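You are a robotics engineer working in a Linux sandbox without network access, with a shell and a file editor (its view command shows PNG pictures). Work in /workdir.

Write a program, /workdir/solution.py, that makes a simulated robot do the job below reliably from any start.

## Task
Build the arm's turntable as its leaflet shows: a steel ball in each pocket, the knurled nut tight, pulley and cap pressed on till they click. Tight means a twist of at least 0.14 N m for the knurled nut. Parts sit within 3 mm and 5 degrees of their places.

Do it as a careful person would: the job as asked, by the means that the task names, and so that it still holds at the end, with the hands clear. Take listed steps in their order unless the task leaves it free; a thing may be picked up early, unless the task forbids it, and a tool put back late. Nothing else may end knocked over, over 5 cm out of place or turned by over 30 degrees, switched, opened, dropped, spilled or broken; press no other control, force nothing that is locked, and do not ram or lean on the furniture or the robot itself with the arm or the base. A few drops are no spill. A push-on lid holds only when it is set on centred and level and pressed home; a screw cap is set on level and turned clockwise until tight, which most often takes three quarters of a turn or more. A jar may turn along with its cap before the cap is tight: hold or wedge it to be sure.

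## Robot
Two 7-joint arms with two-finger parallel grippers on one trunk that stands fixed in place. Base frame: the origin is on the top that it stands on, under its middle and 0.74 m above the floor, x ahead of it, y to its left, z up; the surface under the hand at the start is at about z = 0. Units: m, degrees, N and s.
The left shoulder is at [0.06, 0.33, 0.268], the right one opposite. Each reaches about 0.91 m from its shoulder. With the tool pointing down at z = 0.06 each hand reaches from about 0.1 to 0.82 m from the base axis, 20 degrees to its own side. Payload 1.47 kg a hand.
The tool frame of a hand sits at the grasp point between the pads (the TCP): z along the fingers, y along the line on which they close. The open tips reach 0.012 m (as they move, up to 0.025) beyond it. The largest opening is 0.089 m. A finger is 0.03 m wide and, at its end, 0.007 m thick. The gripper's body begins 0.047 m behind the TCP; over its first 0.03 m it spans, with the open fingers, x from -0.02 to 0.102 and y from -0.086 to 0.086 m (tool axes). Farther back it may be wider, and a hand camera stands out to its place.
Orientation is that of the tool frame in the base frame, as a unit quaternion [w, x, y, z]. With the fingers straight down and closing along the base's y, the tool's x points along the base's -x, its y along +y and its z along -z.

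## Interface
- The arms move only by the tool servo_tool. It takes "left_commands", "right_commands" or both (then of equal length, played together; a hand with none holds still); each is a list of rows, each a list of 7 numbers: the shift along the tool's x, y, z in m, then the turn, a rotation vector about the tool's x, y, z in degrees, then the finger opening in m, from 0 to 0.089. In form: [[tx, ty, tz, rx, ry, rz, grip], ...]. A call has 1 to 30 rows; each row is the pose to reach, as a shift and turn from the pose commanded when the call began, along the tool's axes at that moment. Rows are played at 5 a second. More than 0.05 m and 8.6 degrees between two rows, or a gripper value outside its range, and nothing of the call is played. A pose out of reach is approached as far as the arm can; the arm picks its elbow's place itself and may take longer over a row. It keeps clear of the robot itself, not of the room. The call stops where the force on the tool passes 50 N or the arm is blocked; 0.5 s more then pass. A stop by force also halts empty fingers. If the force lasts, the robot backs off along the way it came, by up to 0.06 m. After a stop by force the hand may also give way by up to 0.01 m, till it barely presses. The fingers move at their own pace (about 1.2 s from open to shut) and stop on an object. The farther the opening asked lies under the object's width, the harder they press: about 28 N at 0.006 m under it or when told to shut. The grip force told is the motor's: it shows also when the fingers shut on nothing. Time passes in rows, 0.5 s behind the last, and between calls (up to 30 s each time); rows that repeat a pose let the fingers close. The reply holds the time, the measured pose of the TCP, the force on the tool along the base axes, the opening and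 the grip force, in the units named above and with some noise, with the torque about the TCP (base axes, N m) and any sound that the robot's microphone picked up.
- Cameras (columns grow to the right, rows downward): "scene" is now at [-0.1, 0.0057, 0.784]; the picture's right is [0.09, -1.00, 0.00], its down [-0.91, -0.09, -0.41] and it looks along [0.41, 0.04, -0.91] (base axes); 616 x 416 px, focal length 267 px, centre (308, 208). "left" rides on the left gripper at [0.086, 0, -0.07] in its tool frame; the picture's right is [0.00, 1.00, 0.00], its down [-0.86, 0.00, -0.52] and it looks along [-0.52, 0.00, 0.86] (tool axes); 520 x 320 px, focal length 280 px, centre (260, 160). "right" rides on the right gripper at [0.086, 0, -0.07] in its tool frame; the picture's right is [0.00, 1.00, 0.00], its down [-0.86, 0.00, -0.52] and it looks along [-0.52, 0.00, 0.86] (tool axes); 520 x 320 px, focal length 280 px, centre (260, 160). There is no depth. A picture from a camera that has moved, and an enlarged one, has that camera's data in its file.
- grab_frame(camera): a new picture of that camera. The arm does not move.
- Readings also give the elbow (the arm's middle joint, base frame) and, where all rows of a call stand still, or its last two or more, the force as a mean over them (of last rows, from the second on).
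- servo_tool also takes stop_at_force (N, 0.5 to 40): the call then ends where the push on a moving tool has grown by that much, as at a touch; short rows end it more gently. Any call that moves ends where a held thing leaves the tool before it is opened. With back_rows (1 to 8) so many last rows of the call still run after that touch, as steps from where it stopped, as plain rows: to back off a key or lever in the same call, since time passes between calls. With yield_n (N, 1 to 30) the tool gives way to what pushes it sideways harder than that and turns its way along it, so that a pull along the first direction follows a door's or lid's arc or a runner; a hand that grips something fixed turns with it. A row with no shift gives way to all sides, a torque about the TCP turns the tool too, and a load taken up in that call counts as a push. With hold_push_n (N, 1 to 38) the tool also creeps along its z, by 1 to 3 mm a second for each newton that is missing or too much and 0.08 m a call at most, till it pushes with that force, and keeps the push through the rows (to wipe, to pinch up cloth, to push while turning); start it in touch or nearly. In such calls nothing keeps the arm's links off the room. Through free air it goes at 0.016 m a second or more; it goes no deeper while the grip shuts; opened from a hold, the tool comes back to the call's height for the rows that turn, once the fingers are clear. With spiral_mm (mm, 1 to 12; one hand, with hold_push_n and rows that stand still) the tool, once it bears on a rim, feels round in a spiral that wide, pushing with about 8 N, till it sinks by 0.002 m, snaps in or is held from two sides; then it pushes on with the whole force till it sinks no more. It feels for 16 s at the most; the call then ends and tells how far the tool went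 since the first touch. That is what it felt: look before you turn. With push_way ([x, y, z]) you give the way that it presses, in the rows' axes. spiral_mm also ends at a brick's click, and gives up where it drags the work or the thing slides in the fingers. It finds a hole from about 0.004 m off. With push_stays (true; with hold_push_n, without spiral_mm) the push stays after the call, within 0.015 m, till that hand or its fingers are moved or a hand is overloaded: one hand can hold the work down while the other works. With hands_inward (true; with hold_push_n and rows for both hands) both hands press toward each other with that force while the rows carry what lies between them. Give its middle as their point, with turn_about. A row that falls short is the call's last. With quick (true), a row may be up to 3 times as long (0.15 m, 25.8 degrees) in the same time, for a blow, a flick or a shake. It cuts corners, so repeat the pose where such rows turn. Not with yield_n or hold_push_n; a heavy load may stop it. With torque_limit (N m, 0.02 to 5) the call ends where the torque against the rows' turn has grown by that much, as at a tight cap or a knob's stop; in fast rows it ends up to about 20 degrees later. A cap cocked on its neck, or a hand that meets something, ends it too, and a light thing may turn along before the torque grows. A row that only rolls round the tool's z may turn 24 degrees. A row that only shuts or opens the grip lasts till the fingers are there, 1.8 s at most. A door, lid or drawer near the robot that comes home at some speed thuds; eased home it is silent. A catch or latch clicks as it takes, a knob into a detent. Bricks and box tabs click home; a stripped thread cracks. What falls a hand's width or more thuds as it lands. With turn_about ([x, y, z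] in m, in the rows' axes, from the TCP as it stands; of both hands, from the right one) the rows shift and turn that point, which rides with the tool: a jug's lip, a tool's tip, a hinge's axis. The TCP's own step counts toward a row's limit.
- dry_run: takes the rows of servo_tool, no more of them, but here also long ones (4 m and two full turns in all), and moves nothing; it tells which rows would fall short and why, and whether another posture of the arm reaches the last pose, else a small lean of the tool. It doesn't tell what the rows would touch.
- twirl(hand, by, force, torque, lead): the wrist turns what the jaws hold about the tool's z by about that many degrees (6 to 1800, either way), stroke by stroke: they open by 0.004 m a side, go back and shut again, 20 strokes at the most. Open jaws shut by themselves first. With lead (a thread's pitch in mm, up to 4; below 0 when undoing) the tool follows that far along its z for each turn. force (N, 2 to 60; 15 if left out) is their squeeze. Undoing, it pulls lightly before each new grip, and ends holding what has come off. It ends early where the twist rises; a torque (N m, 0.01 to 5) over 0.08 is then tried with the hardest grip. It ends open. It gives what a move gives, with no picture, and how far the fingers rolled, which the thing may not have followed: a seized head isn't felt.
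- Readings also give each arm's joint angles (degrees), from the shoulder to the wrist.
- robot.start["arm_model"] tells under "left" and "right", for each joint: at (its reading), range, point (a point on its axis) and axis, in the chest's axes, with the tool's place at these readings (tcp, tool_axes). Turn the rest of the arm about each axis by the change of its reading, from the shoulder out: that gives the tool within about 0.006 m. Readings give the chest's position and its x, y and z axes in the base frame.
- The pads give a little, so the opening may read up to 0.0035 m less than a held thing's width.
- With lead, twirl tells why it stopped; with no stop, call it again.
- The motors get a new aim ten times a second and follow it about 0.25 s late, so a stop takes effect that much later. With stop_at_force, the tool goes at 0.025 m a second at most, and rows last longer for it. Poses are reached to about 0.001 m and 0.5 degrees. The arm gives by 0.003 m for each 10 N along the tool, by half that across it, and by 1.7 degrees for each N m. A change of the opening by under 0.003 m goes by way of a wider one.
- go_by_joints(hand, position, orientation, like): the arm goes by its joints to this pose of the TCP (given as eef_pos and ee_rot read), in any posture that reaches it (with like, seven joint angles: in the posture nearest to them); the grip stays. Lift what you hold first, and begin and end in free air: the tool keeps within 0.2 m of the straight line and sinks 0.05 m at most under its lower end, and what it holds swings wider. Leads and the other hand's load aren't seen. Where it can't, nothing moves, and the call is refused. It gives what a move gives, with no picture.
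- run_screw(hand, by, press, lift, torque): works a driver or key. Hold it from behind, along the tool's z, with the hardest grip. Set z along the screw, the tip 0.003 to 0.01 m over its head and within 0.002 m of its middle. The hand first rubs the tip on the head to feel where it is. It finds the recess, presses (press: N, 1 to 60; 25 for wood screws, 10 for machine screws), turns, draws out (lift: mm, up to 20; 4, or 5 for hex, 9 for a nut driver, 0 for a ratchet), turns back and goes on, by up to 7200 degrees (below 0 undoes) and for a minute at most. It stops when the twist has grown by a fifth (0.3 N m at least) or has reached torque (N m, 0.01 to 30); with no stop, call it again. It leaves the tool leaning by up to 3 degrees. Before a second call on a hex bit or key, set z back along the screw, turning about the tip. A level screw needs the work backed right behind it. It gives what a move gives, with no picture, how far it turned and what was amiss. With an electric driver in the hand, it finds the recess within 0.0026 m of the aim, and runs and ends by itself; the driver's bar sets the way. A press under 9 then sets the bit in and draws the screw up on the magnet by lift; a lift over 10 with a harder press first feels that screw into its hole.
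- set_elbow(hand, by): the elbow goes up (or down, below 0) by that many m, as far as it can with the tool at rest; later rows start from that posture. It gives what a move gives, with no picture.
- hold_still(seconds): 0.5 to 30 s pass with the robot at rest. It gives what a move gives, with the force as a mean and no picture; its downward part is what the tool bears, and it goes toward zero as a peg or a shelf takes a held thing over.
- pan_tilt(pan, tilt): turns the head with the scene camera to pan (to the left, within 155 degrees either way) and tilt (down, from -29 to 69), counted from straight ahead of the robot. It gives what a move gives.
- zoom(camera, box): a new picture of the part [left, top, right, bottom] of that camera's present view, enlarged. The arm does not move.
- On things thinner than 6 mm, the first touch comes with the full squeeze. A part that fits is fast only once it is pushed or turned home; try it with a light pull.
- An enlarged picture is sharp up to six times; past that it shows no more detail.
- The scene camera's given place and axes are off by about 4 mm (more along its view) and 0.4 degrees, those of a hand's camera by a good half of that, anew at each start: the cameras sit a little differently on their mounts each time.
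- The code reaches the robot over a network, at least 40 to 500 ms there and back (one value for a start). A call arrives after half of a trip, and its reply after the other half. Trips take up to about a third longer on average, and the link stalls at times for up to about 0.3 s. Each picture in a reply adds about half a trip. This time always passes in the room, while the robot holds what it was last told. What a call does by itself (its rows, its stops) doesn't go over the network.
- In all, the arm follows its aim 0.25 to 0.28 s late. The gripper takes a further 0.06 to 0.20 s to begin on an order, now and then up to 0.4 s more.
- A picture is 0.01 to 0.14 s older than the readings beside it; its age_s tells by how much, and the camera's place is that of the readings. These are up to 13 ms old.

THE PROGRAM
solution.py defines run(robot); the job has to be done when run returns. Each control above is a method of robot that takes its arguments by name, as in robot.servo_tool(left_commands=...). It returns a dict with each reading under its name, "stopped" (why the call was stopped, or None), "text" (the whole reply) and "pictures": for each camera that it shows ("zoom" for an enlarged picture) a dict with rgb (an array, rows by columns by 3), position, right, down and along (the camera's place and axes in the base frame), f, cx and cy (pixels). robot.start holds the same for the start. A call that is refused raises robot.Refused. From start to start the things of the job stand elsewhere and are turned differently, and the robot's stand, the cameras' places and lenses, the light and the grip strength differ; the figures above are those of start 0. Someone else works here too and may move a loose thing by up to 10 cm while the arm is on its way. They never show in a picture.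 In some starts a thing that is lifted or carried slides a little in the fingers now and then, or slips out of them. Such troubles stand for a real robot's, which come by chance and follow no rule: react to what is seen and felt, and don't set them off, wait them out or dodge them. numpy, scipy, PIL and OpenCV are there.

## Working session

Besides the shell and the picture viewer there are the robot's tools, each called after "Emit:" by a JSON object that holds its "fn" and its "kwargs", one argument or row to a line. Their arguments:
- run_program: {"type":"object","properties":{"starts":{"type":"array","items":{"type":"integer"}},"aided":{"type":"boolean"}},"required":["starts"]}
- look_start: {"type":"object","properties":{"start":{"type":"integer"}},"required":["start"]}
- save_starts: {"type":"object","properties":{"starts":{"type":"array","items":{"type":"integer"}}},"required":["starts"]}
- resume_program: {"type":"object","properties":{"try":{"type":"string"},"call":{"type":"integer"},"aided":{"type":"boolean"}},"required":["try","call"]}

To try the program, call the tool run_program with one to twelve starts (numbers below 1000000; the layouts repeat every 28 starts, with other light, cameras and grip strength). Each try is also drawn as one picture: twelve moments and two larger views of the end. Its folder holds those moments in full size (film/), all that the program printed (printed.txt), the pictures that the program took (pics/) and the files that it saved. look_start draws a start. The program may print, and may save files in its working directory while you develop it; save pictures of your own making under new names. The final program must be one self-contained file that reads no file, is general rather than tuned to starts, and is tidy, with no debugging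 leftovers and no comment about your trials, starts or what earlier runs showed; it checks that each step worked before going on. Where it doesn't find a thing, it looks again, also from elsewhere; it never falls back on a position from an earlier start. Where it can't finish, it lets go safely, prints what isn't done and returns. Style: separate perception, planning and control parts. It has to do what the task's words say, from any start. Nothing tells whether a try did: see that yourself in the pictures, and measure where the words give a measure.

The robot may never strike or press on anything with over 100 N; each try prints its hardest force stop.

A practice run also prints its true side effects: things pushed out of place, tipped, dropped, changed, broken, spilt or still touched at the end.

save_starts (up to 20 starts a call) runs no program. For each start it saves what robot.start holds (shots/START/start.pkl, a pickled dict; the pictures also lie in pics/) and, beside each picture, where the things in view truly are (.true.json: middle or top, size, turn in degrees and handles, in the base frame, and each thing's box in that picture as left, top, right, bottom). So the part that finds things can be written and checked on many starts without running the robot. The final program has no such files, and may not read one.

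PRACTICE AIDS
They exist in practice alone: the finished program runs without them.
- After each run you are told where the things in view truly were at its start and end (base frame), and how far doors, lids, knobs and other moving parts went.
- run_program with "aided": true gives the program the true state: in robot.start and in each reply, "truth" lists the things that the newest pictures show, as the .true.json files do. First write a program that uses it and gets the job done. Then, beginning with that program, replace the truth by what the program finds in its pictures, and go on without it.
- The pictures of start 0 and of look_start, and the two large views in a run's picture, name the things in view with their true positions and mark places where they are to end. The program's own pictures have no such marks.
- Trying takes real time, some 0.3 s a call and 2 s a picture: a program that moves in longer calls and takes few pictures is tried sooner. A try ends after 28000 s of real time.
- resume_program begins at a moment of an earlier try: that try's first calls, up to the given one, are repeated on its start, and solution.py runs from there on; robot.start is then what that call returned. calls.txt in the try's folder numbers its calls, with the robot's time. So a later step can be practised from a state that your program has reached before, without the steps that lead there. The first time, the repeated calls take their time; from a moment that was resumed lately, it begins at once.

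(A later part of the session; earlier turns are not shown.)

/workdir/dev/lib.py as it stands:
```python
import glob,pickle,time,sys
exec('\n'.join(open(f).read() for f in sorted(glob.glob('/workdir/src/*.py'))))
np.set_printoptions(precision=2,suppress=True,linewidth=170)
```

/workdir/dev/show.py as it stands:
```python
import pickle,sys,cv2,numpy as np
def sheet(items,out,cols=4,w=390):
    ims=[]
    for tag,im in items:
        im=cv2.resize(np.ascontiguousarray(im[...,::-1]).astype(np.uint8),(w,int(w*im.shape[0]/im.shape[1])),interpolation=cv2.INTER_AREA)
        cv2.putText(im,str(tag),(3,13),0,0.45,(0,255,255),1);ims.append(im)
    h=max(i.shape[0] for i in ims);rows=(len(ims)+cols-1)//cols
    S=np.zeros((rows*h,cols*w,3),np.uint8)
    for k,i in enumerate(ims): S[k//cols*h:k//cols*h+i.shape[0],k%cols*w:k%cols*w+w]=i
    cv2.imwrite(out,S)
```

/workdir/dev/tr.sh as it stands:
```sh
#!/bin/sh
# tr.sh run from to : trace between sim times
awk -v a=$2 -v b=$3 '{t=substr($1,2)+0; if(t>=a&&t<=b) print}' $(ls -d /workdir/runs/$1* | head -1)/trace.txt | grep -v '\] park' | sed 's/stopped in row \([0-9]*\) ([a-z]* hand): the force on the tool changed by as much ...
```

```bash
cd /workdir && cat dev/log.py; dev/tr.sh 024_start1 905 985 260 | grep -vE 'go_by|plan_grasp| pic '
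```

```text
import sys; sys.path.insert(0,'dev')
from lib import *
from show import sheet
PARTS={P.name:P for P in (BASE,)+ORDER}
_N={'base':'turntable base','bearing':'sealed bearing','spacer':'nylon spacer','washer':'brass washer','pulley':'toothed pulley'}
class Log:
    def __init__(s,run):
        s.run=sorted(glob.glob(f'/workdir/runs/{run}*'))[0]; d=pickle.load(open(s.run+'/log.pkl','rb')); s.pics,s.fits=d['pics'],d['fits']
    def pic(s,i):
        p=dict(s.pics[i]['pic']); p['rgb']=cv2.imdecode(np.frombuffer(p['rgb'],np.uint8),1); return p
    def view(s,i):
        f=next((f for f in s.fits if f['pic']==i),None) or s.pics[i]
        p=s.pic(i); v=View(p,f['wood'] if f.get('wood') is not None else commonest_chroma(p['rgb']))
        if 'view' in f: v.pose=Pose(*f['view']); v.clear=np.unpackbits(f['clear'])[:v.clear.size].reshape(v.clear.shape).astype(np.float32)
        return v
    def truth(s,i,part,near):
        T=[t for t in s.pics[i]['truth'] if t['name']==_N.get(part.name,part.name)]
        if not T: return None
        t=min(T,key=lambda t:apart(t['centre'],near)); return at_height(t['centre'],t['foot_top_z'][0])
    def draw(s,i,k=2):
        v=s.view(i); im=(v.rgb*(0.75+0.25*v.clear[...,None])).astype(np.uint8); im=cv2.resize(im,None,fx=k,fy=k,interpolation=cv2.INTER_CUBIC)
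        for f in s.fits:
            if f['pic']==i:
                for p in (Outline(v,PARTS[f['part']],Pose(*f['pose']),0.002).pixels[::2]+0.5)*k-0.5: cv2.circle(im,(int(p[0]*16),int(p[1]*16)),28,(0,255,0),-1,cv2.LINE_AA,4)
        return im
if __name__=='__main__':
    items=[]
    cols=int(sys.argv[1])
    for a in sys.argv[2:]:
        if ':' in a: L=Log(a[:-1]); continue
        items.append((a,L.draw(int(a))))
    sheet(items,'m.png',cols=cols,w=min(780,1500//cols))
[909s c393]   servo r 1  [435.2,-173,140.3] [-105,0] F [0,0.8,0.2] o 30.1 0.1 
[909s c394]   detect [('cap',436,-172,1),('ring',374,-153,1),('ring',387,-149,0.77)]
[909s c394]   fit encoder cap at [436.7,-172.8,0] shift [0.4,-0.8] support 0.81 err[-0.3,0.2,0] z0 tilt0
[913s c396]   servo r 4  [437.8,-174,70.1] [-90,0] F [0.4,-0.3,0.8] o 30.1 0 
[913s c397]   fit encoder cap at [436.8,-173.1,0] shift [0.1,-0.2] support 1.3 err[-0.2,-0.1,0] z0 tilt0
[917s c399]   servo r 11 {'stop_at_force': 3} [436.3,-174.2,29.1] [-90,0] F [-0.4,-0.3,0.1] o 30.1 0 
[919s c400]   servo r 1  [436.4,-174.2,29.4] [-90,0] F [-0.1,-0.4,-0.2] o 19.6 25.1 
[919s c401]   fit encoder cap at [435.9,-172.8,0.1] shift [0.1,0.1] support 1.32 err[-0.1,0.2,0.1] z0 tilt0
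[919s c401]   inspect_grip ([0.1,0.1,22.8],'was',[0.2,0,22.8])
[922s c402]   servo r 9 {'stop_at_force': 12} [436,-174.5,64.2] [-90,0] F [0.3,0.1,0.9] o 19.6 24.9 
[922s c402] bring_over_spindle right
[928s c404]   servo r 20  [334.8,38.4,149.7] [-30,-0] F [-0.5,0.5,0.3] o 19.6 25.3 
[928s c405]   fit platter at [334.4,39.4,35] shift [0.2,-0.1] support 1.65 err[-0.6,0.4,0] z0.035 tilt0
[930s c406]   servo r 2  [336,39.3,150.5] [-30,-0] F [0.5,0.4,0.3] o 19.6 24.6 
[930s c407]   fit encoder cap at [334.1,40.1,121] shift [-0,-0] support 1.48 err[-0.9,0.1,0] z0.121 tilt0
[930s c407]   inspect_grip ([0.1,0,22.8],'was',[0.1,0.1,22.8])
[930s c407] seat_part right 
[932s c408]   servo r 7 {'stop_at_force': 8} [336.7,39.1,129.3] [-30,-0] F [-0.2,-1.2,0.9] o 19.6 24.7 TOUCH row 7
[934s c409]   servo r 7 {'stop_at_force': 24} [337,38.9,125.2] [-30,-0] F [-1.1,0.2,3.3] o 19.6 25.3 TOUCH row 6
[936s c410]   servo r 7 {'stop_at_force': 32} [337.1,38.9,125.1] [-30,-0] F [-1.1,-1.3,3.9] o 19.6 24.6 TOUCH row 6
[939s c411]   servo r 7 {'stop_at_force': 40} [336.7,38.6,124.1] [-29,0] F [-0.1,0.2,2.8] o 19.6 25.1 TOUCH row 7
[939s c411] PRINT encoder cap: it did not click
[939s c411] clear_hands
[941s c412]   servo r 8 {'stop_at_force': 12} [336.5,39.2,153.5] [-29,0] F [-0.5,0.9,0.2] o 19.6 24.9 
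[941s c412] set_down right
[946s c415]   servo r 13  [301.6,139,63.7] [-30,-0] F [-0.2,0.2,0.4] o 19.6 25.3 
[949s c416]   servo r 10 {'stop_at_force': 3} [302.5,138.4,25.4] [-30,-0] F [0.3,0.8,-0.7] o 19.6 25 TOUCH row 10
[950s c417]   servo r 1  [301.6,138.4,25.4] [-30,-0] F [-0.8,-0.4,-0.3] o 27.1 0 
[952s c418]   servo r 4  [299.8,137.9,74.4] [-30,-0] F [0.1,0.3,-0.1] o 27.1 0 
[952s c418] grasp right encoder cap
[955s c419]   servo r 3  [300,138.2,134.9] [-30,0] F [-0.9,-0.5,-0.3] o 27.1 0.1 
[958s c421]   servo r 1  [299.9,139.5,140.4] [-45,0] F [0,-0.1,-0.8] o 30 0 
[958s c422]   detect [('cap',300,139,1)]
[958s c422]   fit encoder cap at [300.4,138.8,0] shift [0.4,-0.6] support 0.82 err[-0.6,-0.2,0] z0 tilt0
[960s c423]   servo r 4  [302.1,138.3,69.5] [-45,0] F [0.7,0.6,0.3] o 30 0.1 
[960s c424]   fit encoder cap at [300.6,138.8,0] shift [0.2,0] support 1.38 err[-0.4,-0.2,0] z0 tilt0
[964s c426]   servo r 11 {'stop_at_force': 3} [302.3,137.1,29.6] [-45,0] F [0.2,-0.1,0.4] o 29.5 0.1 
[966s c427]   servo r 1  [302.4,137.3,29.8] [-45,0] F [-0.5,0.2,0.2] o 20.2 25 
[966s c428]   fit encoder cap at [300.8,138.5,-0.4] shift [-0.2,-0] support 1.31 err[-0.2,-0.5,-0.4] z0 tilt0
[966s c428]   inspect_grip ([0.6,-0,23.3],'was',[0.4,0,23.3])
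[969s c429]   servo r 9 {'stop_at_force': 12} [302.3,136.5,65.6] [-45,0] F [-0.6,-0.1,-0.5] o 20.2 24.9 
[969s c429] bring_over_spindle right
[973s c431]   servo r 13  [336.3,37.8,150.3] [-45,0] F [0.1,-0.6,-1] o 20.2 24.6 
[973s c432]   fit platter at [334.6,39.2,35] shift [0.3,-0.2] support 1.67 err[-0.4,0.2,0] z0.035 tilt0
[975s c433]   servo r 2  [336.2,38.2,150.2] [-45,-0] F [-0.4,0.5,0.4] o 20.2 24.9 
[975s c434]   fit encoder cap at [334.4,39.5,120.2] shift [0,0] support 1.49 err[-0.6,-0.5,0.2] z0.12 tilt0
[975s c434]   inspect_grip ([0.5,0,23.3],'was',[0.6,-0,23.3])
[975s c434] seat_part right 
[978s c435]   servo r 6 {'stop_at_force': 8} [336.8,37.6,128.6] [-45,-0] F [2.5,0.4,-2.2] o 20.2 25.1 heard: snap TOUCH row 6
[979s c436]   servo r 1  [336,38.9,129.8] [-45,-0] F [0.3,1,-0.6] o 27 0.1 
[981s c437]   servo r 4  [334.1,38.9,180.5] [-45,-0] F [-0.3,-0.3,0.7] o 26.9 0 
[981s c438]   fit encoder cap at [335.4,39.1,98.5] shift [0.9,-0.2] support 1.41 err[-0.6,0.1,-0.5] z0.099 tilt0
[981s c438] PRINT The turntable is built.
[981s c438] clear_hands
[982s c439]   servo r 1  [334.2,39.2,181.3] [-45,-0] F [-0.6,-0.4,0.5] o 34 0.1 
[982s c439] clear_hands
[984s c440]   servo r 1  [334.2,39.2,181.1] [-45,-0] F [0.2,0.3,-0.2] o 41.4 0.2 
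```

```bash
cd /workdir && python3 dev/log.py 4 024_start11: 130 132 133 135 024_start10: 120 122 123 125
```

```text
(no output)
```

View /workdir/m.png

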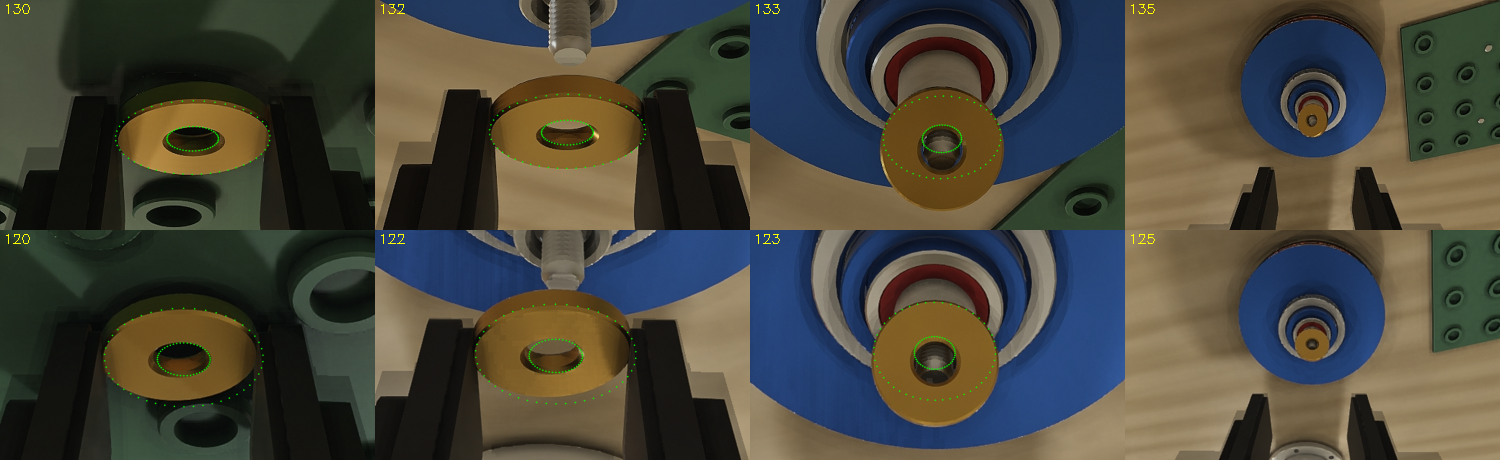

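```bash
cd /workdir && for r in 021_start0 022_start3 024_start1 024_start2 024_start5 024_start9; do echo == $r; awk '/grasp (left|right) encoder cap|fetch.*cap|pick.*cap/{f=1} f' runs/$r/trace.txt | grep -E "inspect_grip|stop_at_force': (8|24|32|40)|hold_push|PRINT|fit encoder cap at \[[-0-9. ]*,[-0-9. ]*, (9|1)[0-9]|fit platter" | sed 's/stopped in row \([0-9]*\) ([a-z]* hand): the force on the tool changed by as much as w.*/TOUCH row \1/; s/, /,/g; s/\.0\b//g' | cut -c1-200; done
```

```text
== 021_start0
[950s c409]   inspect_grip ([-0.2,-0.1,24.4],'was',[-0.2,0,24.4])
[957s c413]   fit platter at [224.8,31.1,35] shift [-0.7,0.3] support 0.89 err[-0.2,-0.9,0] z0.035 tilt0
[959s c415]   fit encoder cap at [225.3,31.5,120.9] shift [-0.1,-0] support 1.4 err[0.3,-0.5,-0.1] z0.121 tilt0
[959s c415]   inspect_grip ([-0.2,-0.1,24.4],'was',[-0.2,-0.1,24.4])
[962s c416]   servo r 7 {'stop_at_force': 8} [224.9,31.3,130.3] [-120,-0] F [0.5,0.4,0] o 19.6 27.5 TOUCH row 7
[969s c420] PRINT encoder cap: the right hand did not get there (out of reach)
[980s c424] PRINT encoder cap: it was not where it had been seen
[1214s c541] PRINT Not done: encoder cap (no encoder cap is to be seen).
== 022_start3
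[1126s c499]   inspect_grip ([0.8,0.2,23.4],'was',[0.8,-0,23.4])
[1133s c503]   fit platter at [191.5,-16.9,35] shift [-0,-0.4] support 1.67 err[0.5,0.1,0] z0.035 tilt0
[1135s c505]   fit encoder cap at [191.2,-16.6,121.3] shift [0,0.1] support 1.39 err[0.2,0.4,0.3] z0.121 tilt0
[1135s c505]   inspect_grip ([0.8,0.3,23.4],'was',[0.8,0.2,23.4])
[1138s c506]   servo r 7 {'stop_at_force': 8} [191.7,-17.7,133.8] [90,-0] F [-0.7,-0.3,-0.4] o 19.8 16.8 TOUCH row 7
[1142s c507]   servo r 5 {'hold_push_n': 8,'spiral_mm': 2} [190.6,-16.1,126.5] [90,-0] F [-0.6,0.4,-0.5] o 19.9 16 the right tool went since the first touch: [-0.0019,0.0009,-0.0064] heard: snap stopp
[1145s c510]   fit encoder cap at [190.8,-16,98.5] shift [-0.7,0.7] support 1.3 err[-0.2,-0,-0.5] z0.099 tilt0
[1150s c511] PRINT The turntable is built.
== 024_start1
[919s c401]   inspect_grip ([0.1,0.1,22.8],'was',[0.2,0,22.8])
[928s c405]   fit platter at [334.4,39.4,35] shift [0.2,-0.1] support 1.65 err[-0.6,0.4,0] z0.035 tilt0
[930s c407]   fit encoder cap at [334.1,40.1,121] shift [-0,-0] support 1.48 err[-0.9,0.1,0] z0.121 tilt0
[930s c407]   inspect_grip ([0.1,0,22.8],'was',[0.1,0.1,22.8])
[932s c408]   servo r 7 {'stop_at_force': 8} [336.7,39.1,129.3] [-30,-0] F [-0.2,-1.2,0.9] o 19.6 24.7 TOUCH row 7
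[934s c409]   servo r 7 {'stop_at_force': 24} [337,38.9,125.2] [-30,-0] F [-1.1,0.2,3.3] o 19.6 25.3 TOUCH row 6
[936s c410]   servo r 7 {'stop_at_force': 32} [337.1,38.9,125.1] [-30,-0] F [-1.1,-1.3,3.9] o 19.6 24.6 TOUCH row 6
[939s c411]   servo r 7 {'stop_at_force': 40} [336.7,38.6,124.1] [-29,0] F [-0.1,0.2,2.8] o 19.6 25.1 TOUCH row 7
[939s c411] PRINT encoder cap: it did not click
[966s c428]   inspect_grip ([0.6,-0,23.3],'was',[0.4,0,23.3])
[973s c432]   fit platter at [334.6,39.2,35] shift [0.3,-0.2] support 1.67 err[-0.4,0.2,0] z0.035 tilt0
[975s c434]   fit encoder cap at [334.4,39.5,120.2] shift [0,0] support 1.49 err[-0.6,-0.5,0.2] z0.12 tilt0
[975s c434]   inspect_grip ([0.5,0,23.3],'was',[0.6,-0,23.3])
[978s c435]   servo r 6 {'stop_at_force': 8} [336.8,37.6,128.6] [-45,-0] F [2.5,0.4,-2.2] o 20.2 25.1 heard: snap TOUCH row 6
[981s c438]   fit encoder cap at [335.4,39.1,98.5] shift [0.9,-0.2] support 1.41 err[-0.6,0.1,-0.5] z0.099 tilt0
[981s c438] PRINT The turntable is built.
== 024_start2
[1233s c473]   inspect_grip ([-0.7,0.1,24.2],'was',[-0.7,-0,24.2])
[1243s c477]   fit platter at [323.9,-21.6,35] shift [-0.2,-0.1] support 1.81 err[0.9,-0.6,0] z0.035 tilt0
[1245s c479]   fit encoder cap at [324.5,-21.5,120.5] shift [0,0] support 1.44 err[0.5,-1.5,-0.5] z0.121 tilt0
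[1245s c479]   inspect_grip ([-0.7,0.1,24.2],'was',[-0.7,0.1,24.2])
[1248s c480]   servo l 7 {'stop_at_force': 8} [321.9,-21.6,130.5] [75,-0] F [0.4,0.4,4.5] o 19.9 21.1 
[1250s c481]   servo l 6 {'stop_at_force': 24} [322.4,-22.4,125.1] [75,0] F [-0.7,-0.1,4.1] o 19.5 21.1 TOUCH row 6
[1252s c482]   servo l 7 {'stop_at_force': 32} [322.7,-23,125.1] [75,0] F [-0.9,1.2,3.7] o 19.5 21.5 TOUCH row 6
[1255s c483]   servo l 7 {'stop_at_force': 40} [322.3,-22.8,124] [75,0] F [-0.3,-0.4,2.5] o 19.5 21.4 TOUCH row 7
[1255s c483] PRINT encoder cap: it did not click
[1286s c501]   inspect_grip ([0.3,0.1,23.3],'was',[0.3,0,23.3])
[1294s c505]   fit platter at [323.6,-21.6,35] shift [-0.4,-0.1] support 1.82 err[0.6,-0.6,0] z0.035 tilt0
[1296s c507]   fit encoder cap at [324.5,-20.9,120.1] shift [0,-0] support 1.45 err[0.5,-0.9,-0.9] z0.121 tilt0
[1296s c507]   inspect_grip ([0.3,0.1,23.3],'was',[0.3,0.1,23.3])
[1299s c508]   servo l 7 {'stop_at_force': 8} [323.9,-21.3,135.1] [30,0] F [0.2,0.5,-0.3] o 20.1 21.8 TOUCH row 7
[1302s c509]   servo l 5 {'hold_push_n': 8,'spiral_mm': 2} [323.2,-20.5,127.8] [30,-0] F [0.3,-0.5,0.8] o 20.1 21.5 the left tool went since the first touch: [-0.0008,0.0009,-0.0058] heard: snap stopp
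[1306s c512]   fit encoder cap at [323.7,-20.9,98.5] shift [-0.1,0.7] support 1.42 err[0.7,-0.9,-0.5] z0.099 tilt0
[1306s c512] PRINT The turntable is built.
== 024_start5
[985s c404]   inspect_grip ([0.1,0.2,24],'was',[0.3,0,24])
[995s c408]   fit platter at [222.7,-15.4,35] shift [0.1,-0] support 1.82 err[-0.3,0.6,0] z0.035 tilt0
[997s c410]   fit encoder cap at [223.3,-14.9,120.5] shift [0.1,0] support 1.42 err[-0.7,1.1,-0.5] z0.121 tilt0
[997s c410]   inspect_grip ([0,0.2,24],'was',[0.1,0.2,24])
[1000s c411]   servo r 7 {'stop_at_force': 8} [224.3,-15.2,133.8] [90,-0] F [0.1,0.1,0.2] o 20 16.4 stops so far: 1,the hardest at 50 N TOUCH row 7
[1005s c412]   servo r 5 {'hold_push_n': 8,'spiral_mm': 2} [223.5,-15.7,127.3] [90,0] F [0.1,-0.8,0] o 20 16.4 the right tool went since the first touch: [-0.0006,-0.0003,-0.0014] heard: snap stops so
[1008s c415]   fit encoder cap at [222.9,-15.5,98.5] shift [0.3,-0.1] support 1.32 err[-1.1,0.5,-0.5] z0.099 tilt0
[1008s c415] PRINT The turntable is built.
== 024_start9
[820s c395]   inspect_grip ([0.4,-0.1,23.2],'was',[0.3,0,23.2])
[828s c399]   fit platter at [326.4,-31,35] shift [0.2,-0.1] support 1.73 err[0.4,1,0] z0.035 tilt0
[829s c401]   fit encoder cap at [326.9,-30.9,120.4] shift [-0,-0] support 1.5 err[-0.1,0.1,0.4] z0.12 tilt0
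[829s c401]   inspect_grip ([0.4,-0.1,23.2],'was',[0.4,-0.1,23.2])
[832s c402]   servo r 6 {'stop_at_force': 8} [326.5,-31.5,130.3] [-0,-0] F [-0.1,-0.8,1.7] o 19.7 28 TOUCH row 6
[834s c403]   servo r 7 {'stop_at_force': 24} [327.2,-31.7,125.1] [-0,0] F [0.1,-0.6,3.2] o 19.7 27.7 TOUCH row 6
[836s c404]   servo r 7 {'stop_at_force': 32} [327.2,-31.7,125] [-0,0] F [0.9,-1.6,3.5] o 19.7 28.1 TOUCH row 6
[838s c405]   servo r 7 {'stop_at_force': 40} [327.7,-31.5,125] [-0,-0] F [-0.7,-0.9,4.9] o 19.7 27.8 TOUCH row 6
[838s c405] PRINT encoder cap: it did not click
[862s c422]   inspect_grip ([0,-0.1,23.2],'was',[0.2,-0,23.2])
[868s c426]   fit platter at [326.2,-30.9,35] shift [-0.1,-0] support 1.57 err[0.2,1.1,0] z0.035 tilt0
[870s c428]   fit encoder cap at [327.1,-31.2,119.9] shift [-0,-0] support 1.49 err[0.1,0.8,-0.1] z0.12 tilt0
[870s c428]   inspect_grip ([0,-0.1,23.2],'was',[0,-0.1,23.2])
[872s c429]   servo r 6 {'stop_at_force': 8} [326.1,-31.7,130.3] [-0,-0] F [0,-0.4,1.2] o 19.7 21.6 TOUCH row 6
[874s c430]   servo r 7 {'stop_at_force': 24} [326.7,-31.6,125.1] [-0,0] F [0.6,-1,2.5] o 19.7 21.8 TOUCH row 6
[876s c431]   servo r 7 {'stop_at_force': 32} [326.7,-31.6,125.1] [-0,0] F [1.4,-0.9,3.9] o 19.7 21.7 TOUCH row 6
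[878s c432]   servo r 7 {'stop_at_force': 40} [327.2,-31.5,125] [-0,0] F [-0.7,-1.1,5] o 19.7 21.3 TOUCH row 6
[878s c432] PRINT encoder cap: it did not click
[902s c449]   inspect_grip ([0.3,-0.1,22.8],'was',[0.4,0,22.8])
[909s c453]   fit platter at [326.3,-30.9,35] shift [0.1,0] support 1.67 err[0.3,1.1,0] z0.035 tilt0
[910s c455]   fit encoder cap at [326,-30.3,121.2] shift [-0,0] support 1.48 err[-0,0.7,0.2] z0.121 tilt1
[910s c455]   inspect_grip ([0.4,-0.1,22.8],'was',[0.3,-0.1,22.8])
[913s c456]   servo r 7 {'stop_at_force': 8} [326.2,-31.5,129.7] [-0,0] F [-1.5,-1.2,6.9] o 19.6 21.2 
[914s c457]   servo r 6 {'stop_at_force': 24} [326.9,-31.6,125.1] [-0,0] F [0.7,-0.1,3] o 19.6 22.3 TOUCH row 6
[916s c458]   servo r 7 {'stop_at_force': 32} [326.9,-31.6,125] [-0,0] F [1.4,-0.8,3.6] o 19.6 21.5 TOUCH row 6
[918s c459]   servo r 7 {'stop_at_force': 40} [327.4,-31.9,123.9] [0,0] F [0.8,-0.6,2.6] o 19.6 21.4 TOUCH row 6
[918s c459] PRINT encoder cap: it did not click
[942s c476]   inspect_grip ([0.2,-0.2,23.7],'was',[0.2,-0,23.7])
[949s c480]   fit platter at [326.7,-30.8,35] shift [0.4,0.1] support 1.77 err[0.7,1.2,0] z0.035 tilt0
[951s c482]   fit encoder cap at [327,-31.3,120.6] shift [0,0] support 1.48 err[0,0.7,-0.4] z0.121 tilt0
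[951s c482]   inspect_grip ([0.1,-0.1,23.7],'was',[0.2,-0.2,23.7])
[953s c483]   servo r 7 {'stop_at_force': 8} [326.8,-30.5,135.4] [-45,-0] F [0,0.1,0.1] o 19.9 27.9 TOUCH row 7
[958s c484]   servo r 5 {'hold_push_n': 8,'spiral_mm': 2} [326.5,-31.6,129.3] [-45,0] F [0.2,-1.2,-1.6] o 19.9 27.6 the right tool went since the first touch: [-0.0004,-0.001,-0.0058] heard: snap stop
[961s c487]   fit encoder cap at [326.7,-31.2,98.5] shift [0.2,-0.4] support 1.41 err[0.7,0.8,-0.5] z0.099 tilt0
[961s c487] PRINT The turntable is built.
```

```bash
cd /workdir && dev/tr.sh 024_start2 800 960 260 | grep -vE 'go_by|plan_grasp| pic |detect'; echo; dev/tr.sh 024_start10 630 715 260 | grep -vE 'go_by|plan_grasp| pic |detect'
```

```text
[800s c343]   servo r 5 {'hold_push_n': 8,'spiral_mm': 2} [322.7,-19.8,87.6] [13,0] F [3.4,-2.2,9.6] o 31.8 21.5 the right tool went since the first touch: [-0.0002,0.0003,0]
[801s c344]   servo r 2 {'stop_at_force': 8} [323,-19.7,87.7] [15,0] F [1,0,2] o 31.8 21.6 TOUCH row 2
[807s c345]   servo r 5 {'hold_push_n': 8,'spiral_mm': 2} [322.6,-20.2,87.9] [15,1] F [1,0.3,0.6] o 31.8 21.1 the right tool went since the first touch: [-0.0007,-0.0006,0.0002] stopped in row 5 (right hand): it sank and bears again,or is held from two sides; 
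[809s c346]   servo r 2 {'stop_at_force': 8} [322.8,-20.1,87.8] [15,0] F [0.3,1.2,1] o 31.8 21.1 TOUCH row 2
[826s c347]   servo r 5 {'hold_push_n': 8,'spiral_mm': 2} [323.2,-20.3,87.7] [16,0] F [-0.4,0.7,5.6] o 31.8 21 the right tool went since the first touch: [-0.0001,-0.0006,-0.0001]
[828s c348]   servo r 2 {'stop_at_force': 8} [323.3,-20.3,87.7] [15,0] F [-0.8,1.8,1.1] o 31.8 21.9 TOUCH row 2
[845s c349]   servo r 5 {'hold_push_n': 8,'spiral_mm': 2} [323.2,-20.5,87.8] [15,1] F [0.5,9.5,3] o 30.9 21 the right tool went since the first touch: [-0.0002,-0.0001,0.0001]
[845s c349] PRINT bearing: it does not go down on the spindle
[845s c349] clear_hands
[849s c350]   servo r 13 {'stop_at_force': 12} [322.9,-25.9,134.6] [13,1] F [0.2,-0.8,0.1] o 30.9 21.4 
[850s c351]   servo r 1  [323,-25.8,134.4] [13,1] F [0.3,0.7,0] o 37.5 0.1 
[852s c352]   servo r 3  [322,-25,183.4] [13,1] F [-0.2,0.2,-0.3] o 37.5 0.1 
[852s c352] look_round 
[854s c354] grasp left bearing
[868s c358]   servo l 1  [312.4,-114,139.4] [75,-0] F [0.4,0.3,0.9] o 41.8 0 
[868s c359]   fit bearing at [311,-120.6,0] shift [0.2,-0.2] support 0.68 err[1,0.4,1] z-0.001 tilt171
[873s c361]   servo l 3  [312.2,-118.7,69.4] [90,-0] F [-0.4,-0.6,0.4] o 41.8 0 
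[873s c362]   fit bearing at [310.7,-119.5,0] shift [-0.3,1.1] support 0.47 err[0.7,1.5,1] z-0.001 tilt171
[877s c364]   servo l 11 {'stop_at_force': 3} [308.9,-120,28.4] [90,-0] F [0.2,-0.2,0.8] o 41.8 0.1 
[879s c365]   servo l 1  [308.8,-120.1,29] [90,0] F [-0.7,0,-0.4] o 31.5 21.1 
[879s c366]   fit bearing at [309.5,-117.9,0.1] shift [1.8,0] support 0.41 err[0.5,3.1,1.1] z-0.001 tilt172
[879s c366]   inspect_grip (None,'was',[-0.9,-0,24.1])
[883s c367]   servo l 9 {'stop_at_force': 12} [307.6,-120.6,64] [90,0] F [0.1,-0.2,0.1] o 31.5 21.3 
[883s c367] bring_over_spindle left
[888s c369]   servo l 13  [321.6,-21.1,133.1] [105,-0] F [0.2,0.3,-0.5] o 31.5 21.5 
[888s c370]   fit platter at [324.3,-21.3,35] shift [0.5,-1.1] support 1.84 err[1.3,-1.3,0] z0.035 tilt0
[890s c371]   servo l 2  [322.6,-22.1,133.8] [105,-0] F [0.1,0.4,-0.1] o 31.5 21.4 
[890s c372]   fit bearing at [322.8,-19.9,105.2] shift [1.9,0.1] support 0.44 err[-0.2,3.1,0.2] z0.105 tilt171
[890s c372]   inspect_grip (None,'was',[-0.9,-0,24.1])
[890s c372] PRINT bearing: it slid in the fingers
[890s c372] clear_hands
[892s c373]   servo l 2 {'stop_at_force': 12} [322.3,-21.7,141.2] [105,-0] F [0,-0.9,-0.1] o 31.5 21.2 
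[892s c373] set_down left
[897s c376]   servo l 13  [224.5,-72.8,66.4] [90,-0] F [0.1,-0.6,0.7] o 31.5 22 
[900s c377]   servo l 11 {'stop_at_force': 3} [225.3,-71.1,27.4] [90,-0] F [-0.9,-0.1,-0.1] o 31.5 21 TOUCH row 11
[902s c378]   servo l 1  [225.3,-70.9,27.4] [90,-0] F [0.1,0.2,-0.7] o 39 0 
[904s c379]   servo l 4  [225.8,-72.5,77.2] [90,-0] F [0.2,0,-0.3] o 39 0.2 
[904s c379] grasp left bearing
[908s c380]   servo l 3  [225.7,-72.7,134.5] [90,-0] F [-0.2,0.6,0.6] o 39 0.1 
[912s c382]   servo l 1  [224.8,-71.3,139.3] [45,-0] F [0.3,-0.2,-0.4] o 41.4 0 
[912s c383]   fit bearing at [226.2,-72.5,0] shift [-0.8,-0.2] support 0.77 err[1.2,-0.5,0] z0 tilt180
[917s c385]   servo l 4  [222.2,-72.4,68.7] [15,-0] F [-0.5,-0.4,0.6] o 41.4 0.1 
[917s c386]   fit bearing at [226,-72.7,0] shift [-0.2,-0.1] support 1.36 err[1,-0.7,0] z0 tilt180
[921s c388]   servo l 10 {'stop_at_force': 3} [224.4,-70.7,28] [15,-0] F [0.5,0.1,-0.5] o 41.4 0.1 
[923s c389]   servo l 1  [224.5,-70.9,28.4] [15,-0] F [0.6,-0.2,0] o 32.1 21.8 
[923s c390]   fit bearing at [225.5,-71.3,0] shift [-0.1,0.1] support 1.22 err[0.5,-0.3,0] z0 tilt180
[923s c390]   inspect_grip ([0.2,0.1,23.6],'was',[0,-0,23.6])
[926s c391]   servo l 9 {'stop_at_force': 12} [224.4,-71.4,64.5] [15,-0] F [0.5,-0.7,-0.9] o 32.1 21.9 
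[926s c391] bring_over_spindle left
[931s c393]   servo l 13  [323.4,-21.3,134.1] [30,0] F [0.2,0,0.2] o 32.1 21 
[931s c394]   fit platter at [323.4,-21.1,35] shift [-0.9,0.2] support 1.8 err[0.4,-1.1,0] z0.035 tilt0
[933s c395]   servo l 2  [322.4,-21,133.8] [30,0] F [-0.4,0.1,0.4] o 32.1 21.6 
[933s c396]   fit bearing at [323.2,-21.7,105.5] shift [0,0] support 1.24 err[0.2,-0.7,0.5] z0.105 tilt180
[933s c396]   inspect_grip ([0.1,0.1,23.6],'was',[0.2,0.1,23.6])
[933s c396] seat_part left 
[937s c397]   servo l 13 {'stop_at_force': 8} [323.2,-20.6,104] [30,0] F [0.1,0,-0.6] o 32.1 21.9 TOUCH row 11
[940s c398]   servo l 5 {'hold_push_n': 8,'spiral_mm': 2} [322.7,-20.5,87.8] [30,0] F [0.2,0.1,0.9] o 32.1 22.3 the left tool went since the first touch: [-0.0006,0.0003,-0.0159] stopped in row 5 (left hand): it sank and bears again,or is held from two sides; 
[942s c399]   servo l 2 {'stop_at_force': 8} [322.7,-20.7,87.8] [30,0] F [-0.8,0.1,0.2] o 32.1 21.9 TOUCH row 2
[944s c400]   servo l 1  [322.7,-20.7,87.8] [30,0] F [-1.2,-0.1,0] o 39 0.1 
[946s c401]   servo l 5  [322.5,-20.1,154.9] [30,0] F [-1.2,0.9,-0.8] o 39 0.1 
[946s c402]   fit bearing at [323.8,-21.2,57] shift [0,0] support 1.05 err[0.8,-0.2,0] z0.057 tilt180
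[946s c402] grasp left spacer
[959s c404]   servo l 1  [109,-123,139.2] [165,12] F [1.2,0.7,0.1] o 29.2 0.1 
[959s c405]   fit spacer at [87.7,-119.4,0] shift [-0.8,0.5] support 0.55 err[0.7,-0.4,0] z0 tilt0

[630s c324]   servo r 2  [315.3,-408,135.4] [-60,-21] F [0.7,-0.5,0.6] o 31.6 22.7 
[630s c325]   fit bearing at [314.3,-407.1,105.7] shift [0,-0.1] support 1.37 err[-0.7,0.9,-0.3] z0.106 tilt0
[630s c325]   inspect_grip ([-8,-0.2,23.8],'was',[-8,-0.2,23.8])
[630s c325] seat_part right 
[634s c326]   servo r 13 {'stop_at_force': 8} [314.9,-408,91.5] [-60,-21] F [-0.7,0,-0.7] o 31.6 22.4 TOUCH row 13
[639s c327]   servo r 5 {'hold_push_n': 8,'spiral_mm': 2} [314,-408.7,91.6] [-60,-21] F [0.3,1.2,1.1] o 31.6 22.5 the right tool went since the first touch: [-0.0009,-0.0008,0.0002] stopped in row 5 (right hand): it sank and bears again,or is held from two sid
[640s c328]   servo r 2 {'stop_at_force': 8} [314.7,-408.7,91.5] [-59,-21] F [-0.1,-0.1,0.9] o 31.6 21.8 TOUCH row 2
[646s c329]   servo r 5 {'hold_push_n': 8,'spiral_mm': 2} [313.7,-408.6,91.7] [-60,-21] F [0.2,1.1,0.7] o 31.6 22.5 the right tool went since the first touch: [-0.001,-0.0003,0.0003] stopped in row 5 (right hand): it sank and bears again,or is held from two si
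[647s c330]   servo r 2 {'stop_at_force': 8} [314.6,-408.5,91.7] [-60,-21] F [-1.6,-0.7,0.9] o 31.6 22.4 TOUCH row 2
[663s c331]   servo r 5 {'hold_push_n': 8,'spiral_mm': 2} [313.9,-408.2,91.4] [-61,-20] F [0.5,0.5,1.1] o 31.6 22.3 the right tool went since the first touch: [-0.0009,0.0004,0.0001] stopped in row 5 (right hand): it sank and bears again,or is held from two si
[664s c332]   servo r 2 {'stop_at_force': 8} [314.2,-408.4,91.3] [-61,-21] F [0.7,0.6,1.6] o 31.6 21.6 TOUCH row 2
[670s c333]   servo r 5 {'hold_push_n': 8,'spiral_mm': 2} [314.6,-407.2,91.4] [-61,-20] F [-0.5,-0.1,1.1] o 31.6 22.4 the right tool went since the first touch: [0.0002,0.0012,0.0001] stopped in row 5 (right hand): it sank and bears again,or is held from two s
[670s c333] PRINT bearing: it does not go down on the spindle
[670s c333] clear_hands
[674s c334]   servo r 13 {'stop_at_force': 12} [314,-407.6,140.4] [-61,-20] F [-0.4,0.2,-1.1] o 31.6 21.9 
[674s c334] set_down right
[678s c337]   servo r 13  [400.8,-332,65.7] [-45,-21] F [0.8,0.2,-0.1] o 31.6 21.7 
[681s c338]   servo r 11 {'stop_at_force': 3} [402.3,-332.2,29.2] [-45,-21] F [-1,0.6,0.3] o 31.6 22.3 TOUCH row 11
[682s c339]   servo r 1  [402.3,-332.1,29.1] [-45,-21] F [0.1,0.4,0.2] o 39.1 0.1 
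[684s c340]   servo r 4  [401.6,-332.1,79.9] [-45,-21] F [-0.6,-0.3,-0.2] o 39.1 0 
[684s c340] grasp right bearing
[687s c341]   servo r 3  [400.8,-332.5,136.8] [-45,-21] F [-0.1,0.2,-0.1] o 39.1 0 
[691s c343]   servo r 1  [399.6,-331.4,139.3] [-105,-0] F [-0.3,-0.3,0.6] o 41.4 0.2 
[691s c344]   fit bearing at [401.6,-330.8,0] shift [-0.4,0.8] support 0.81 err[-0.4,1.2,0] z0 tilt0
[693s c345]   servo r 4  [400.9,-332.4,69] [-105,0] F [-0.1,-0.3,-0.4] o 41.4 0.2 
[693s c346]   fit bearing at [401.4,-331,0] shift [-0.2,-0.3] support 1.44 err[-0.6,1,0] z0 tilt0
[697s c348]   servo r 11 {'stop_at_force': 3} [401.5,-330.8,27.9] [-105,0] F [-0.5,-0.3,-0.3] o 41.4 0.2 
[698s c349]   servo r 1  [401.6,-330.8,28.1] [-105,0] F [-2,-0.1,0] o 32.4 22.4 
[698s c350]   fit bearing at [401.1,-331.3,-0.4] shift [0,-0.2] support 1.31 err[-0.9,0.7,-0.4] z0 tilt0
[698s c350]   inspect_grip ([-0.6,-0.3,24],'was',[-0.6,0,24])
[702s c351]   servo r 9 {'stop_at_force': 12} [401.4,-330.6,63.7] [-105,0] F [-0.5,0,-0.7] o 32.4 22.5 
[702s c351] bring_over_spindle right
[706s c353]   servo r 14  [314.4,-406.1,134.1] [-135,-0] F [0.7,-0.3,-0.1] o 32.4 22.2 
[706s c354]   fit platter at [314.2,-406.3,35] shift [0.4,0.3] support 1.84 err[0.2,0.7,0] z0.035 tilt0
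[707s c355]   servo r 2  [315.2,-407,133.8] [-135,-0] F [-0.5,0.2,-0.4] o 32.4 22.2 
[707s c356]   fit bearing at [314.3,-406.7,105.3] shift [0,0] support 1.26 err[-0.7,0.3,-0.7] z0.106 tilt0
[707s c356]   inspect_grip ([-0.6,-0.3,24],'was',[-0.6,-0.3,24])
[707s c356] seat_part right 
[711s c357]   servo r 13 {'stop_at_force': 8} [315,-407.3,87.6] [-135,-0] F [-0.3,0.1,0.6] o 32.4 22.4 TOUCH row 13
[712s c358]   servo r 1  [315.7,-406.6,87.8] [-135,-0] F [-0.6,1.1,-0.1] o 39.2 0 
[714s c359]   servo r 5  [315.9,-406.3,155.1] [-135,-0] F [0.6,0.3,0.1] o 39.2 0.1 
[714s c360]   fit bearing at [314.1,-406.8,57] shift [0.1,-0.4] support 1.07 err[-0.9,1.2,0] z0.057 tilt0
[714s c360] grasp right spacer
```

```bash
cd /workdir && grep -n "50 N" runs/024_start5/trace.txt | head -1 | cut -c1-400; dev/tr.sh 024_start5 645 800 230 | grep -vE 'go_by|detect|plan_grasp..left' | sed 's/stops so far.*50 N//'
```

```text
574:[749s c350]   servo r 10 {'stop_at_force': 3} [182.1, -116.8, 25.2] [0.0, 0.0] F [-1.2, -0.4, 1.0] o 25.3 16.0 stops so far: 1, the hardest at 50 N stopped in row 10 (right hand): the force on the tool passed its limit at 50 N (the readings are from after the stop); the commanded pose is now the measured one
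[645s c305]   servo r 11 {'stop_at_force': 8} [223.5,-15.8,97.4] [-165,-0] F [-3,-0.6,5.3] o 18.6 17 
[647s c306]   servo r 1  [223.4,-15.9,97.2] [-165,0] F [-0.2,-0.1,0.3] o 26 0.1 
[648s c307]   servo r 4  [223.3,-15.1,156.1] [-165,0] F [-0.8,1,0] o 26 0.1 
[648s c308]   pic 83 {'camera': 'right','box': [206,117,318,186]}
[648s c308]   fit spacer at [222.7,-15.2,67] shift [-0.1,0.5] support 0.75 err[-1.3,0.8,0] z0.067 tilt0
[648s c308]   plan_grasp ('left',[267.6,-178.3,4],(165,30,[10.8,0,24.7],3.89,0.65))
[648s c308]   plan_grasp ('right',[267.6,-178.3,4],(165,30,[10.8,0,24.7],3.73,0.65))
[648s c308] grasp right washer
[648s c308]   plan_grasp ('right',[267.6,-178.3,4],(165,30,[10.8,0,24.7],3.73,0.65))
[655s c310]   servo r 1  [323.5,-193.2,128.1] [165,30] F [0.3,-0.1,0.4] o 32 0.1 
[655s c311]   pic 84 {'camera': 'right','box': [127,20,394,185]}
[655s c311] PRINT washer: it was not where it had been seen
[655s c311] clear_hands
[658s c312]   servo r 1  [323.5,-193.2,128.1] [165,30] F [-1.1,1.4,0] o 39 0 
[659s c313]   servo r 3  [346.8,-200.5,170.7] [165,30] F [-0.6,0.5,-0.4] o 39 0 
[659s c313] look_round  
[662s c315]   pic 85 {'camera': 'right','box': [37,0,485,276]}
[662s c315]   plan_grasp ('left',[268,-178.4,4],(180,30,[10.8,0,24.7],2.63,0.04))
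[662s c315]   plan_grasp ('right',[268,-178.4,4],(180,21,[10.7,0,24.3],2.59,0.55))
[662s c315] grasp right washer
[662s c315]   plan_grasp ('right',[268,-178.4,4],(180,21,[10.7,0,24.3],2.59,0.55))
[669s c317]   servo r 1  [306.4,-178.2,135.4] [-180,21] F [0.3,0,0] o 32.4 0.1 
[669s c318]   pic 86 {'camera': 'right','box': [128,21,395,185]}
[669s c318]   fit washer at [268.5,-178.6,4] shift [0,0.8] support 0.63 err[-0.5,0.4,0] z0.004 tilt0
[669s c318]   plan_grasp ('right',[268.5,-178.6,4],(165,30,[10.8,0,24.7],3.6,0.65))
[674s c320]   servo r 4  [290.9,-185.5,67.4] [165,30] F [-1.1,-0.5,-0.2] o 32.4 0 
[674s c321]   pic 87 {'camera': 'right','box': [186,101,333,192]}
[674s c321]   fit washer at [268.3,-178.8,4] shift [-0.2,-0.2] support 1.13 err[-0.7,0.2,0] z0.004 tilt0
[674s c321]   triangulate [268.3,-178.7,3.9] err[-0.7,0.3,-0.1] z0.004 tilt0
[678s c323]   servo r 11 {'stop_at_force': 3} [272.6,-180.3,33] [165,30] F [-0.9,-0.3,0.3] o 32.4 0.5 TOUCH row 11
[681s c324]   servo r 1  [272.9,-180.5,33.5] [165,30] F [-0.2,-0.5,0.2] o 24.9 15.9 
[681s c325]   pic 88 {'camera': 'right','box': [189,151,331,239]}
[681s c325]   fit washer at [267.6,-178.2,3.8] shift [0.9,-0.2] support 1.11 err[-1.4,0.8,-0.2] z0.004 tilt0
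[681s c325]   inspect_grip ([9.1,-0.2,27.1],'was',[9.9,-0,26.6])
[684s c326]   servo r 8 {'stop_at_force': 12} [273,-180.5,64.6] [165,30] F [-0.6,0.2,0.1] o 24.9 16.4 
[684s c326] bring_over_spindle right
[690s c328]   servo r 18  [228,-12.2,135.5] [-135,30] F [0.4,-0.6,0.3] o 18.3 0.1 stopped in row 18 (right hand): the held thing left the tool; the commanded pose is now the measured one
[690s c328] PRINT washer: the right hand did not get there (stopped in row 18 (right hand): the held thing left the tool; the commanded pose is now the measured one)
[690s c328] clear_hands
[691s c329]   servo r 1  [228,-12.2,135.5] [-135,30] F [-0.2,0.2,0.3] o 25.2 0 
[693s c330]   servo r 3  [246.8,7.7,178.4] [-135,30] F [-0.3,-0.9,0] o 25.2 0.1 
[693s c330] look_round 
[695s c332]   pic 89 {'camera': 'right','box': [35,0,484,276]}
[695s c332] look_for_stray washer 
[698s c334]   pic 90 {'camera': 'right','box': [45,0,477,266]}
[702s c336]   pic 91 {'camera': 'right','box': [41,0,477,268]}
[709s c338]   pic 92 {'camera': 'right','box': [41,0,475,267]}
[709s c338]   on spindle None err[0.9,40.2,-40] z0.04 tilt144
[709s c338]   stray [([222,-55,47],0.69)] err[-0.4,0.7,6.5] z0.04 tilt144
[709s c338] put_right washer
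[709s c338]   plan_grasp ('left',[221.6,-55.3,43],(105,0,[-8,0,23.1],3.45,0.93))
[709s c338]   plan_grasp ('right',[221.6,-55.3,43],(285,0,[8,0,23.1],3.38,0.93))
[709s c338] grasp right washer
[709s c338]   plan_grasp ('right',[221.6,-55.3,43],(285,0,[8,0,23.1],3.38,0.93))
[726s c340]   servo r 1  [223.4,-62.6,178] [-75,-0] F [0.2,0.8,0.7] o 32.6 0.1 
[728s c341]   servo r 4  [224.1,-65.5,107.4] [-75,-0] F [-0.3,0.1,0.1] o 32.6 0 
[732s c343]   servo r 11 {'stop_at_force': 3} [224.6,-63.3,67.7] [-75,-0] F [-0.3,1,0.8] o 32.6 0 TOUCH row 11
[734s c344]   servo r 1  [224.6,-63.4,68] [-75,-0] F [-0.3,-1.1,3.1] o 25.3 15.8 
[734s c345]   pic 93 {'camera': 'right','box': [188,159,332,248]}
[734s c345]   fit washer at [221.1,-57.4,43.1] shift [2.1,-1.3] support 0.21 err[-1.9,-1.4,3.1] z0.04 tilt145
[734s c345]   inspect_grip (None,'was',[7.8,-0,23.4])
[734s c345] PRINT washer: it has to be laid flat and gripped afresh
[734s c345] clear_hands
[739s c346]   servo r 18 {'stop_at_force': 12} [224.7,-62.7,135.9] [-75,-0] F [0.1,0,-0.5] o 25.3 16.4 
[739s c346] set_down right
[739s c347]   pic 94 {'camera': 'scene','box': [110,115,474,361]}
[746s c349]   servo r 20  [183.9,-117.7,60.6] [0,-0] F [0.4,1.4,-0.3] o 25.3 15.9 
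[749s c350]   servo r 10 {'stop_at_force': 3} [182.1,-116.8,25.2] [0,0] F [-1.2,-0.4,1] o 25.3 16  (the readings are
[750s c351]   servo r 1  [182.2,-116.9,25.1] [0,0] F [0,-0.1,-0.4] o 33.1 0.2 
[752s c352]   servo r 4  [183.3,-117.9,74.2] [0,0] F [0.2,-0.3,-0.2] o 33.1 0.1 
[752s c352]   plan_grasp ('left',[175,-115.8,0],(240,0,[8,0,23.1],2.39,0.66))
[752s c352]   plan_grasp ('right',[175,-115.8,0],(30,0,[0,0,23.1],1.81,0.43))
[752s c352] grasp right washer
[752s c352]   plan_grasp ('right',[175,-115.8,0],(30,0,[0,0,23.1],1.81,0.43))
[759s c353]   servo r 3  [183.3,-116.9,133.4] [0,0] F [0.2,-0.6,-0.1] o 33.1 0.1 
[762s c355]   servo r 1  [175,-115.8,135] [30,0] F [0.5,1.1,-0.6] o 32.5 0.2 
[762s c356]   pic 95 {'camera': 'right','box': [128,38,389,199]}
[762s c356]   fit washer at [172,-115.4,0] shift [0,0.4] support 0.58 err[-1,1.6,0] z0 tilt180
[762s c356]   plan_grasp ('right',[172,-115.4,0],(30,-12,[-10.7,0,23.8],1.83,0.48))
[768s c358]   servo r 4  [175.5,-113.6,65.5] [30,-12] F [-1.3,-0.1,-0.3] o 32.5 0.1 
[768s c359]   pic 96 {'camera': 'right','box': [190,139,328,223]}
[768s c359]   fit washer at [172.1,-116.1,0] shift [0.1,-0.8] support 0.97 err[-0.9,0.9,0] z0 tilt180
[772s c361]   servo r 11 {'stop_at_force': 3} [166.8,-119.7,27.4] [30,-12] F [-0.3,-0.5,0.3] o 32.5 0  TOUCH row 11
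[774s c362]   servo r 1  [167.1,-119.3,27.8] [30,-12] F [-1.3,-0.2,3.6] o 25.2 16.4 
[774s c363]   pic 97 {'camera': 'right','box': [194,192,326,274]}
[774s c363]   fit washer at [172.1,-115.3,0.2] shift [0.8,0.1] support 0.89 err[-0.9,0.7,0.2] z0 tilt180
[774s c363]   inspect_grip ([-11.6,0.1,24.4],'was',[-10.8,-0,24.5])
[778s c364]   servo r 9 {'stop_at_force': 12} [167.6,-119.4,62.9] [30,-12] F [-0.3,-1,-0.6] o 25.2 16.3 
[778s c364] bring_over_spindle right
[782s c366]   servo r 12  [218.1,-18.5,133.2] [15,-12] F [-0.2,0.3,0.2] o 25.2 16.7 
[782s c367]   pic 98 {'camera': 'right','box': [79,62,444,287]}
[782s c367]   fit platter at [222.6,-15.4,35] shift [-0.3,0.3] support 1.79 err[-0.4,0.6,0] z0.035 tilt0
[784s c368]   servo r 2  [217.2,-17.5,133.4] [15,-12] F [-0.4,0.4,0.1] o 25.2 16.6 
[784s c369]   pic 99 {'camera': 'right','box': [194,194,326,275]}
[784s c369]   fit washer at [222.8,-15.1,105.5] shift [-0,0.1] support 1.09 err[-1.2,0.9,0.5] z0.105 tilt180
[784s c369]   inspect_grip ([-11.5,0.2,24.4],'was',[-11.6,0.1,24.4])
[784s c369] seat_part right 
[787s c370]   servo r 7 {'stop_at_force': 8} [217.7,-17.7,108.2] [15,-12] F [0.3,-0.2,1.3] o 25.2 16.5  TOUCH row 7
[789s c371]   servo r 1  [217.6,-18.1,108] [15,-12] F [0.3,-0.5,0.8] o 32.3 0.1 
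[790s c372]   servo r 4  [218.1,-19.2,158.2] [15,-12] F [-1.3,0.2,0.6] o 32.3 0 
[790s c373]   pic 100 {'camera': 'right','box': [199,149,326,227]}
[790s c373]   fit washer at [223.4,-15,80] shift [0.7,0.6] support 0.7 err[-0.6,1,0] z0.08 tilt180
[790s c373]   plan_grasp ('left',[352.5,-14.1,0],(135,0,[0,0,18.7],0.33,0))
[790s c373]   plan_grasp ('right',[352.5,-14.1,0],(0,0,[0,0,18.7],0.17,0))
[790s c373] grasp right knurled nut
[790s c373]   plan_grasp ('right',[352.5,-14.1,0],(0,0,[0,0,18.7],0.17,0))
[796s c375]   servo r 1  [352.5,-13.9,139.3] [-0,-0] F [-0.8,-0.1,0.5] o 43.8 0.1 
[796s c376]   pic 101 {'camera': 'right','box': [122,33,395,201]}
[796s c376]   fit knurled nut at [353.3,-13.1,0] shift [0.8,0] support 0.85 err[-0.7,0.9,0] z0 tilt0
[796s c376]   plan_grasp ('right',[353.3,-13.1,0],(0,0,[0,0,18.7],0.21,0))
[798s c377]   servo r 4  [353,-12.5,69.8] [-0,-0] F [-0.1,-0.2,-0.1] o 43.8 0 
[798s c378]   pic 102 {'camera': 'right','box': [178,114,338,213]}
[798s c378]   fit knurled nut at [353.5,-13.2,0] shift [0.2,-0.1] support 1.18 err[-0.5,0.8,0] z0 tilt0
```

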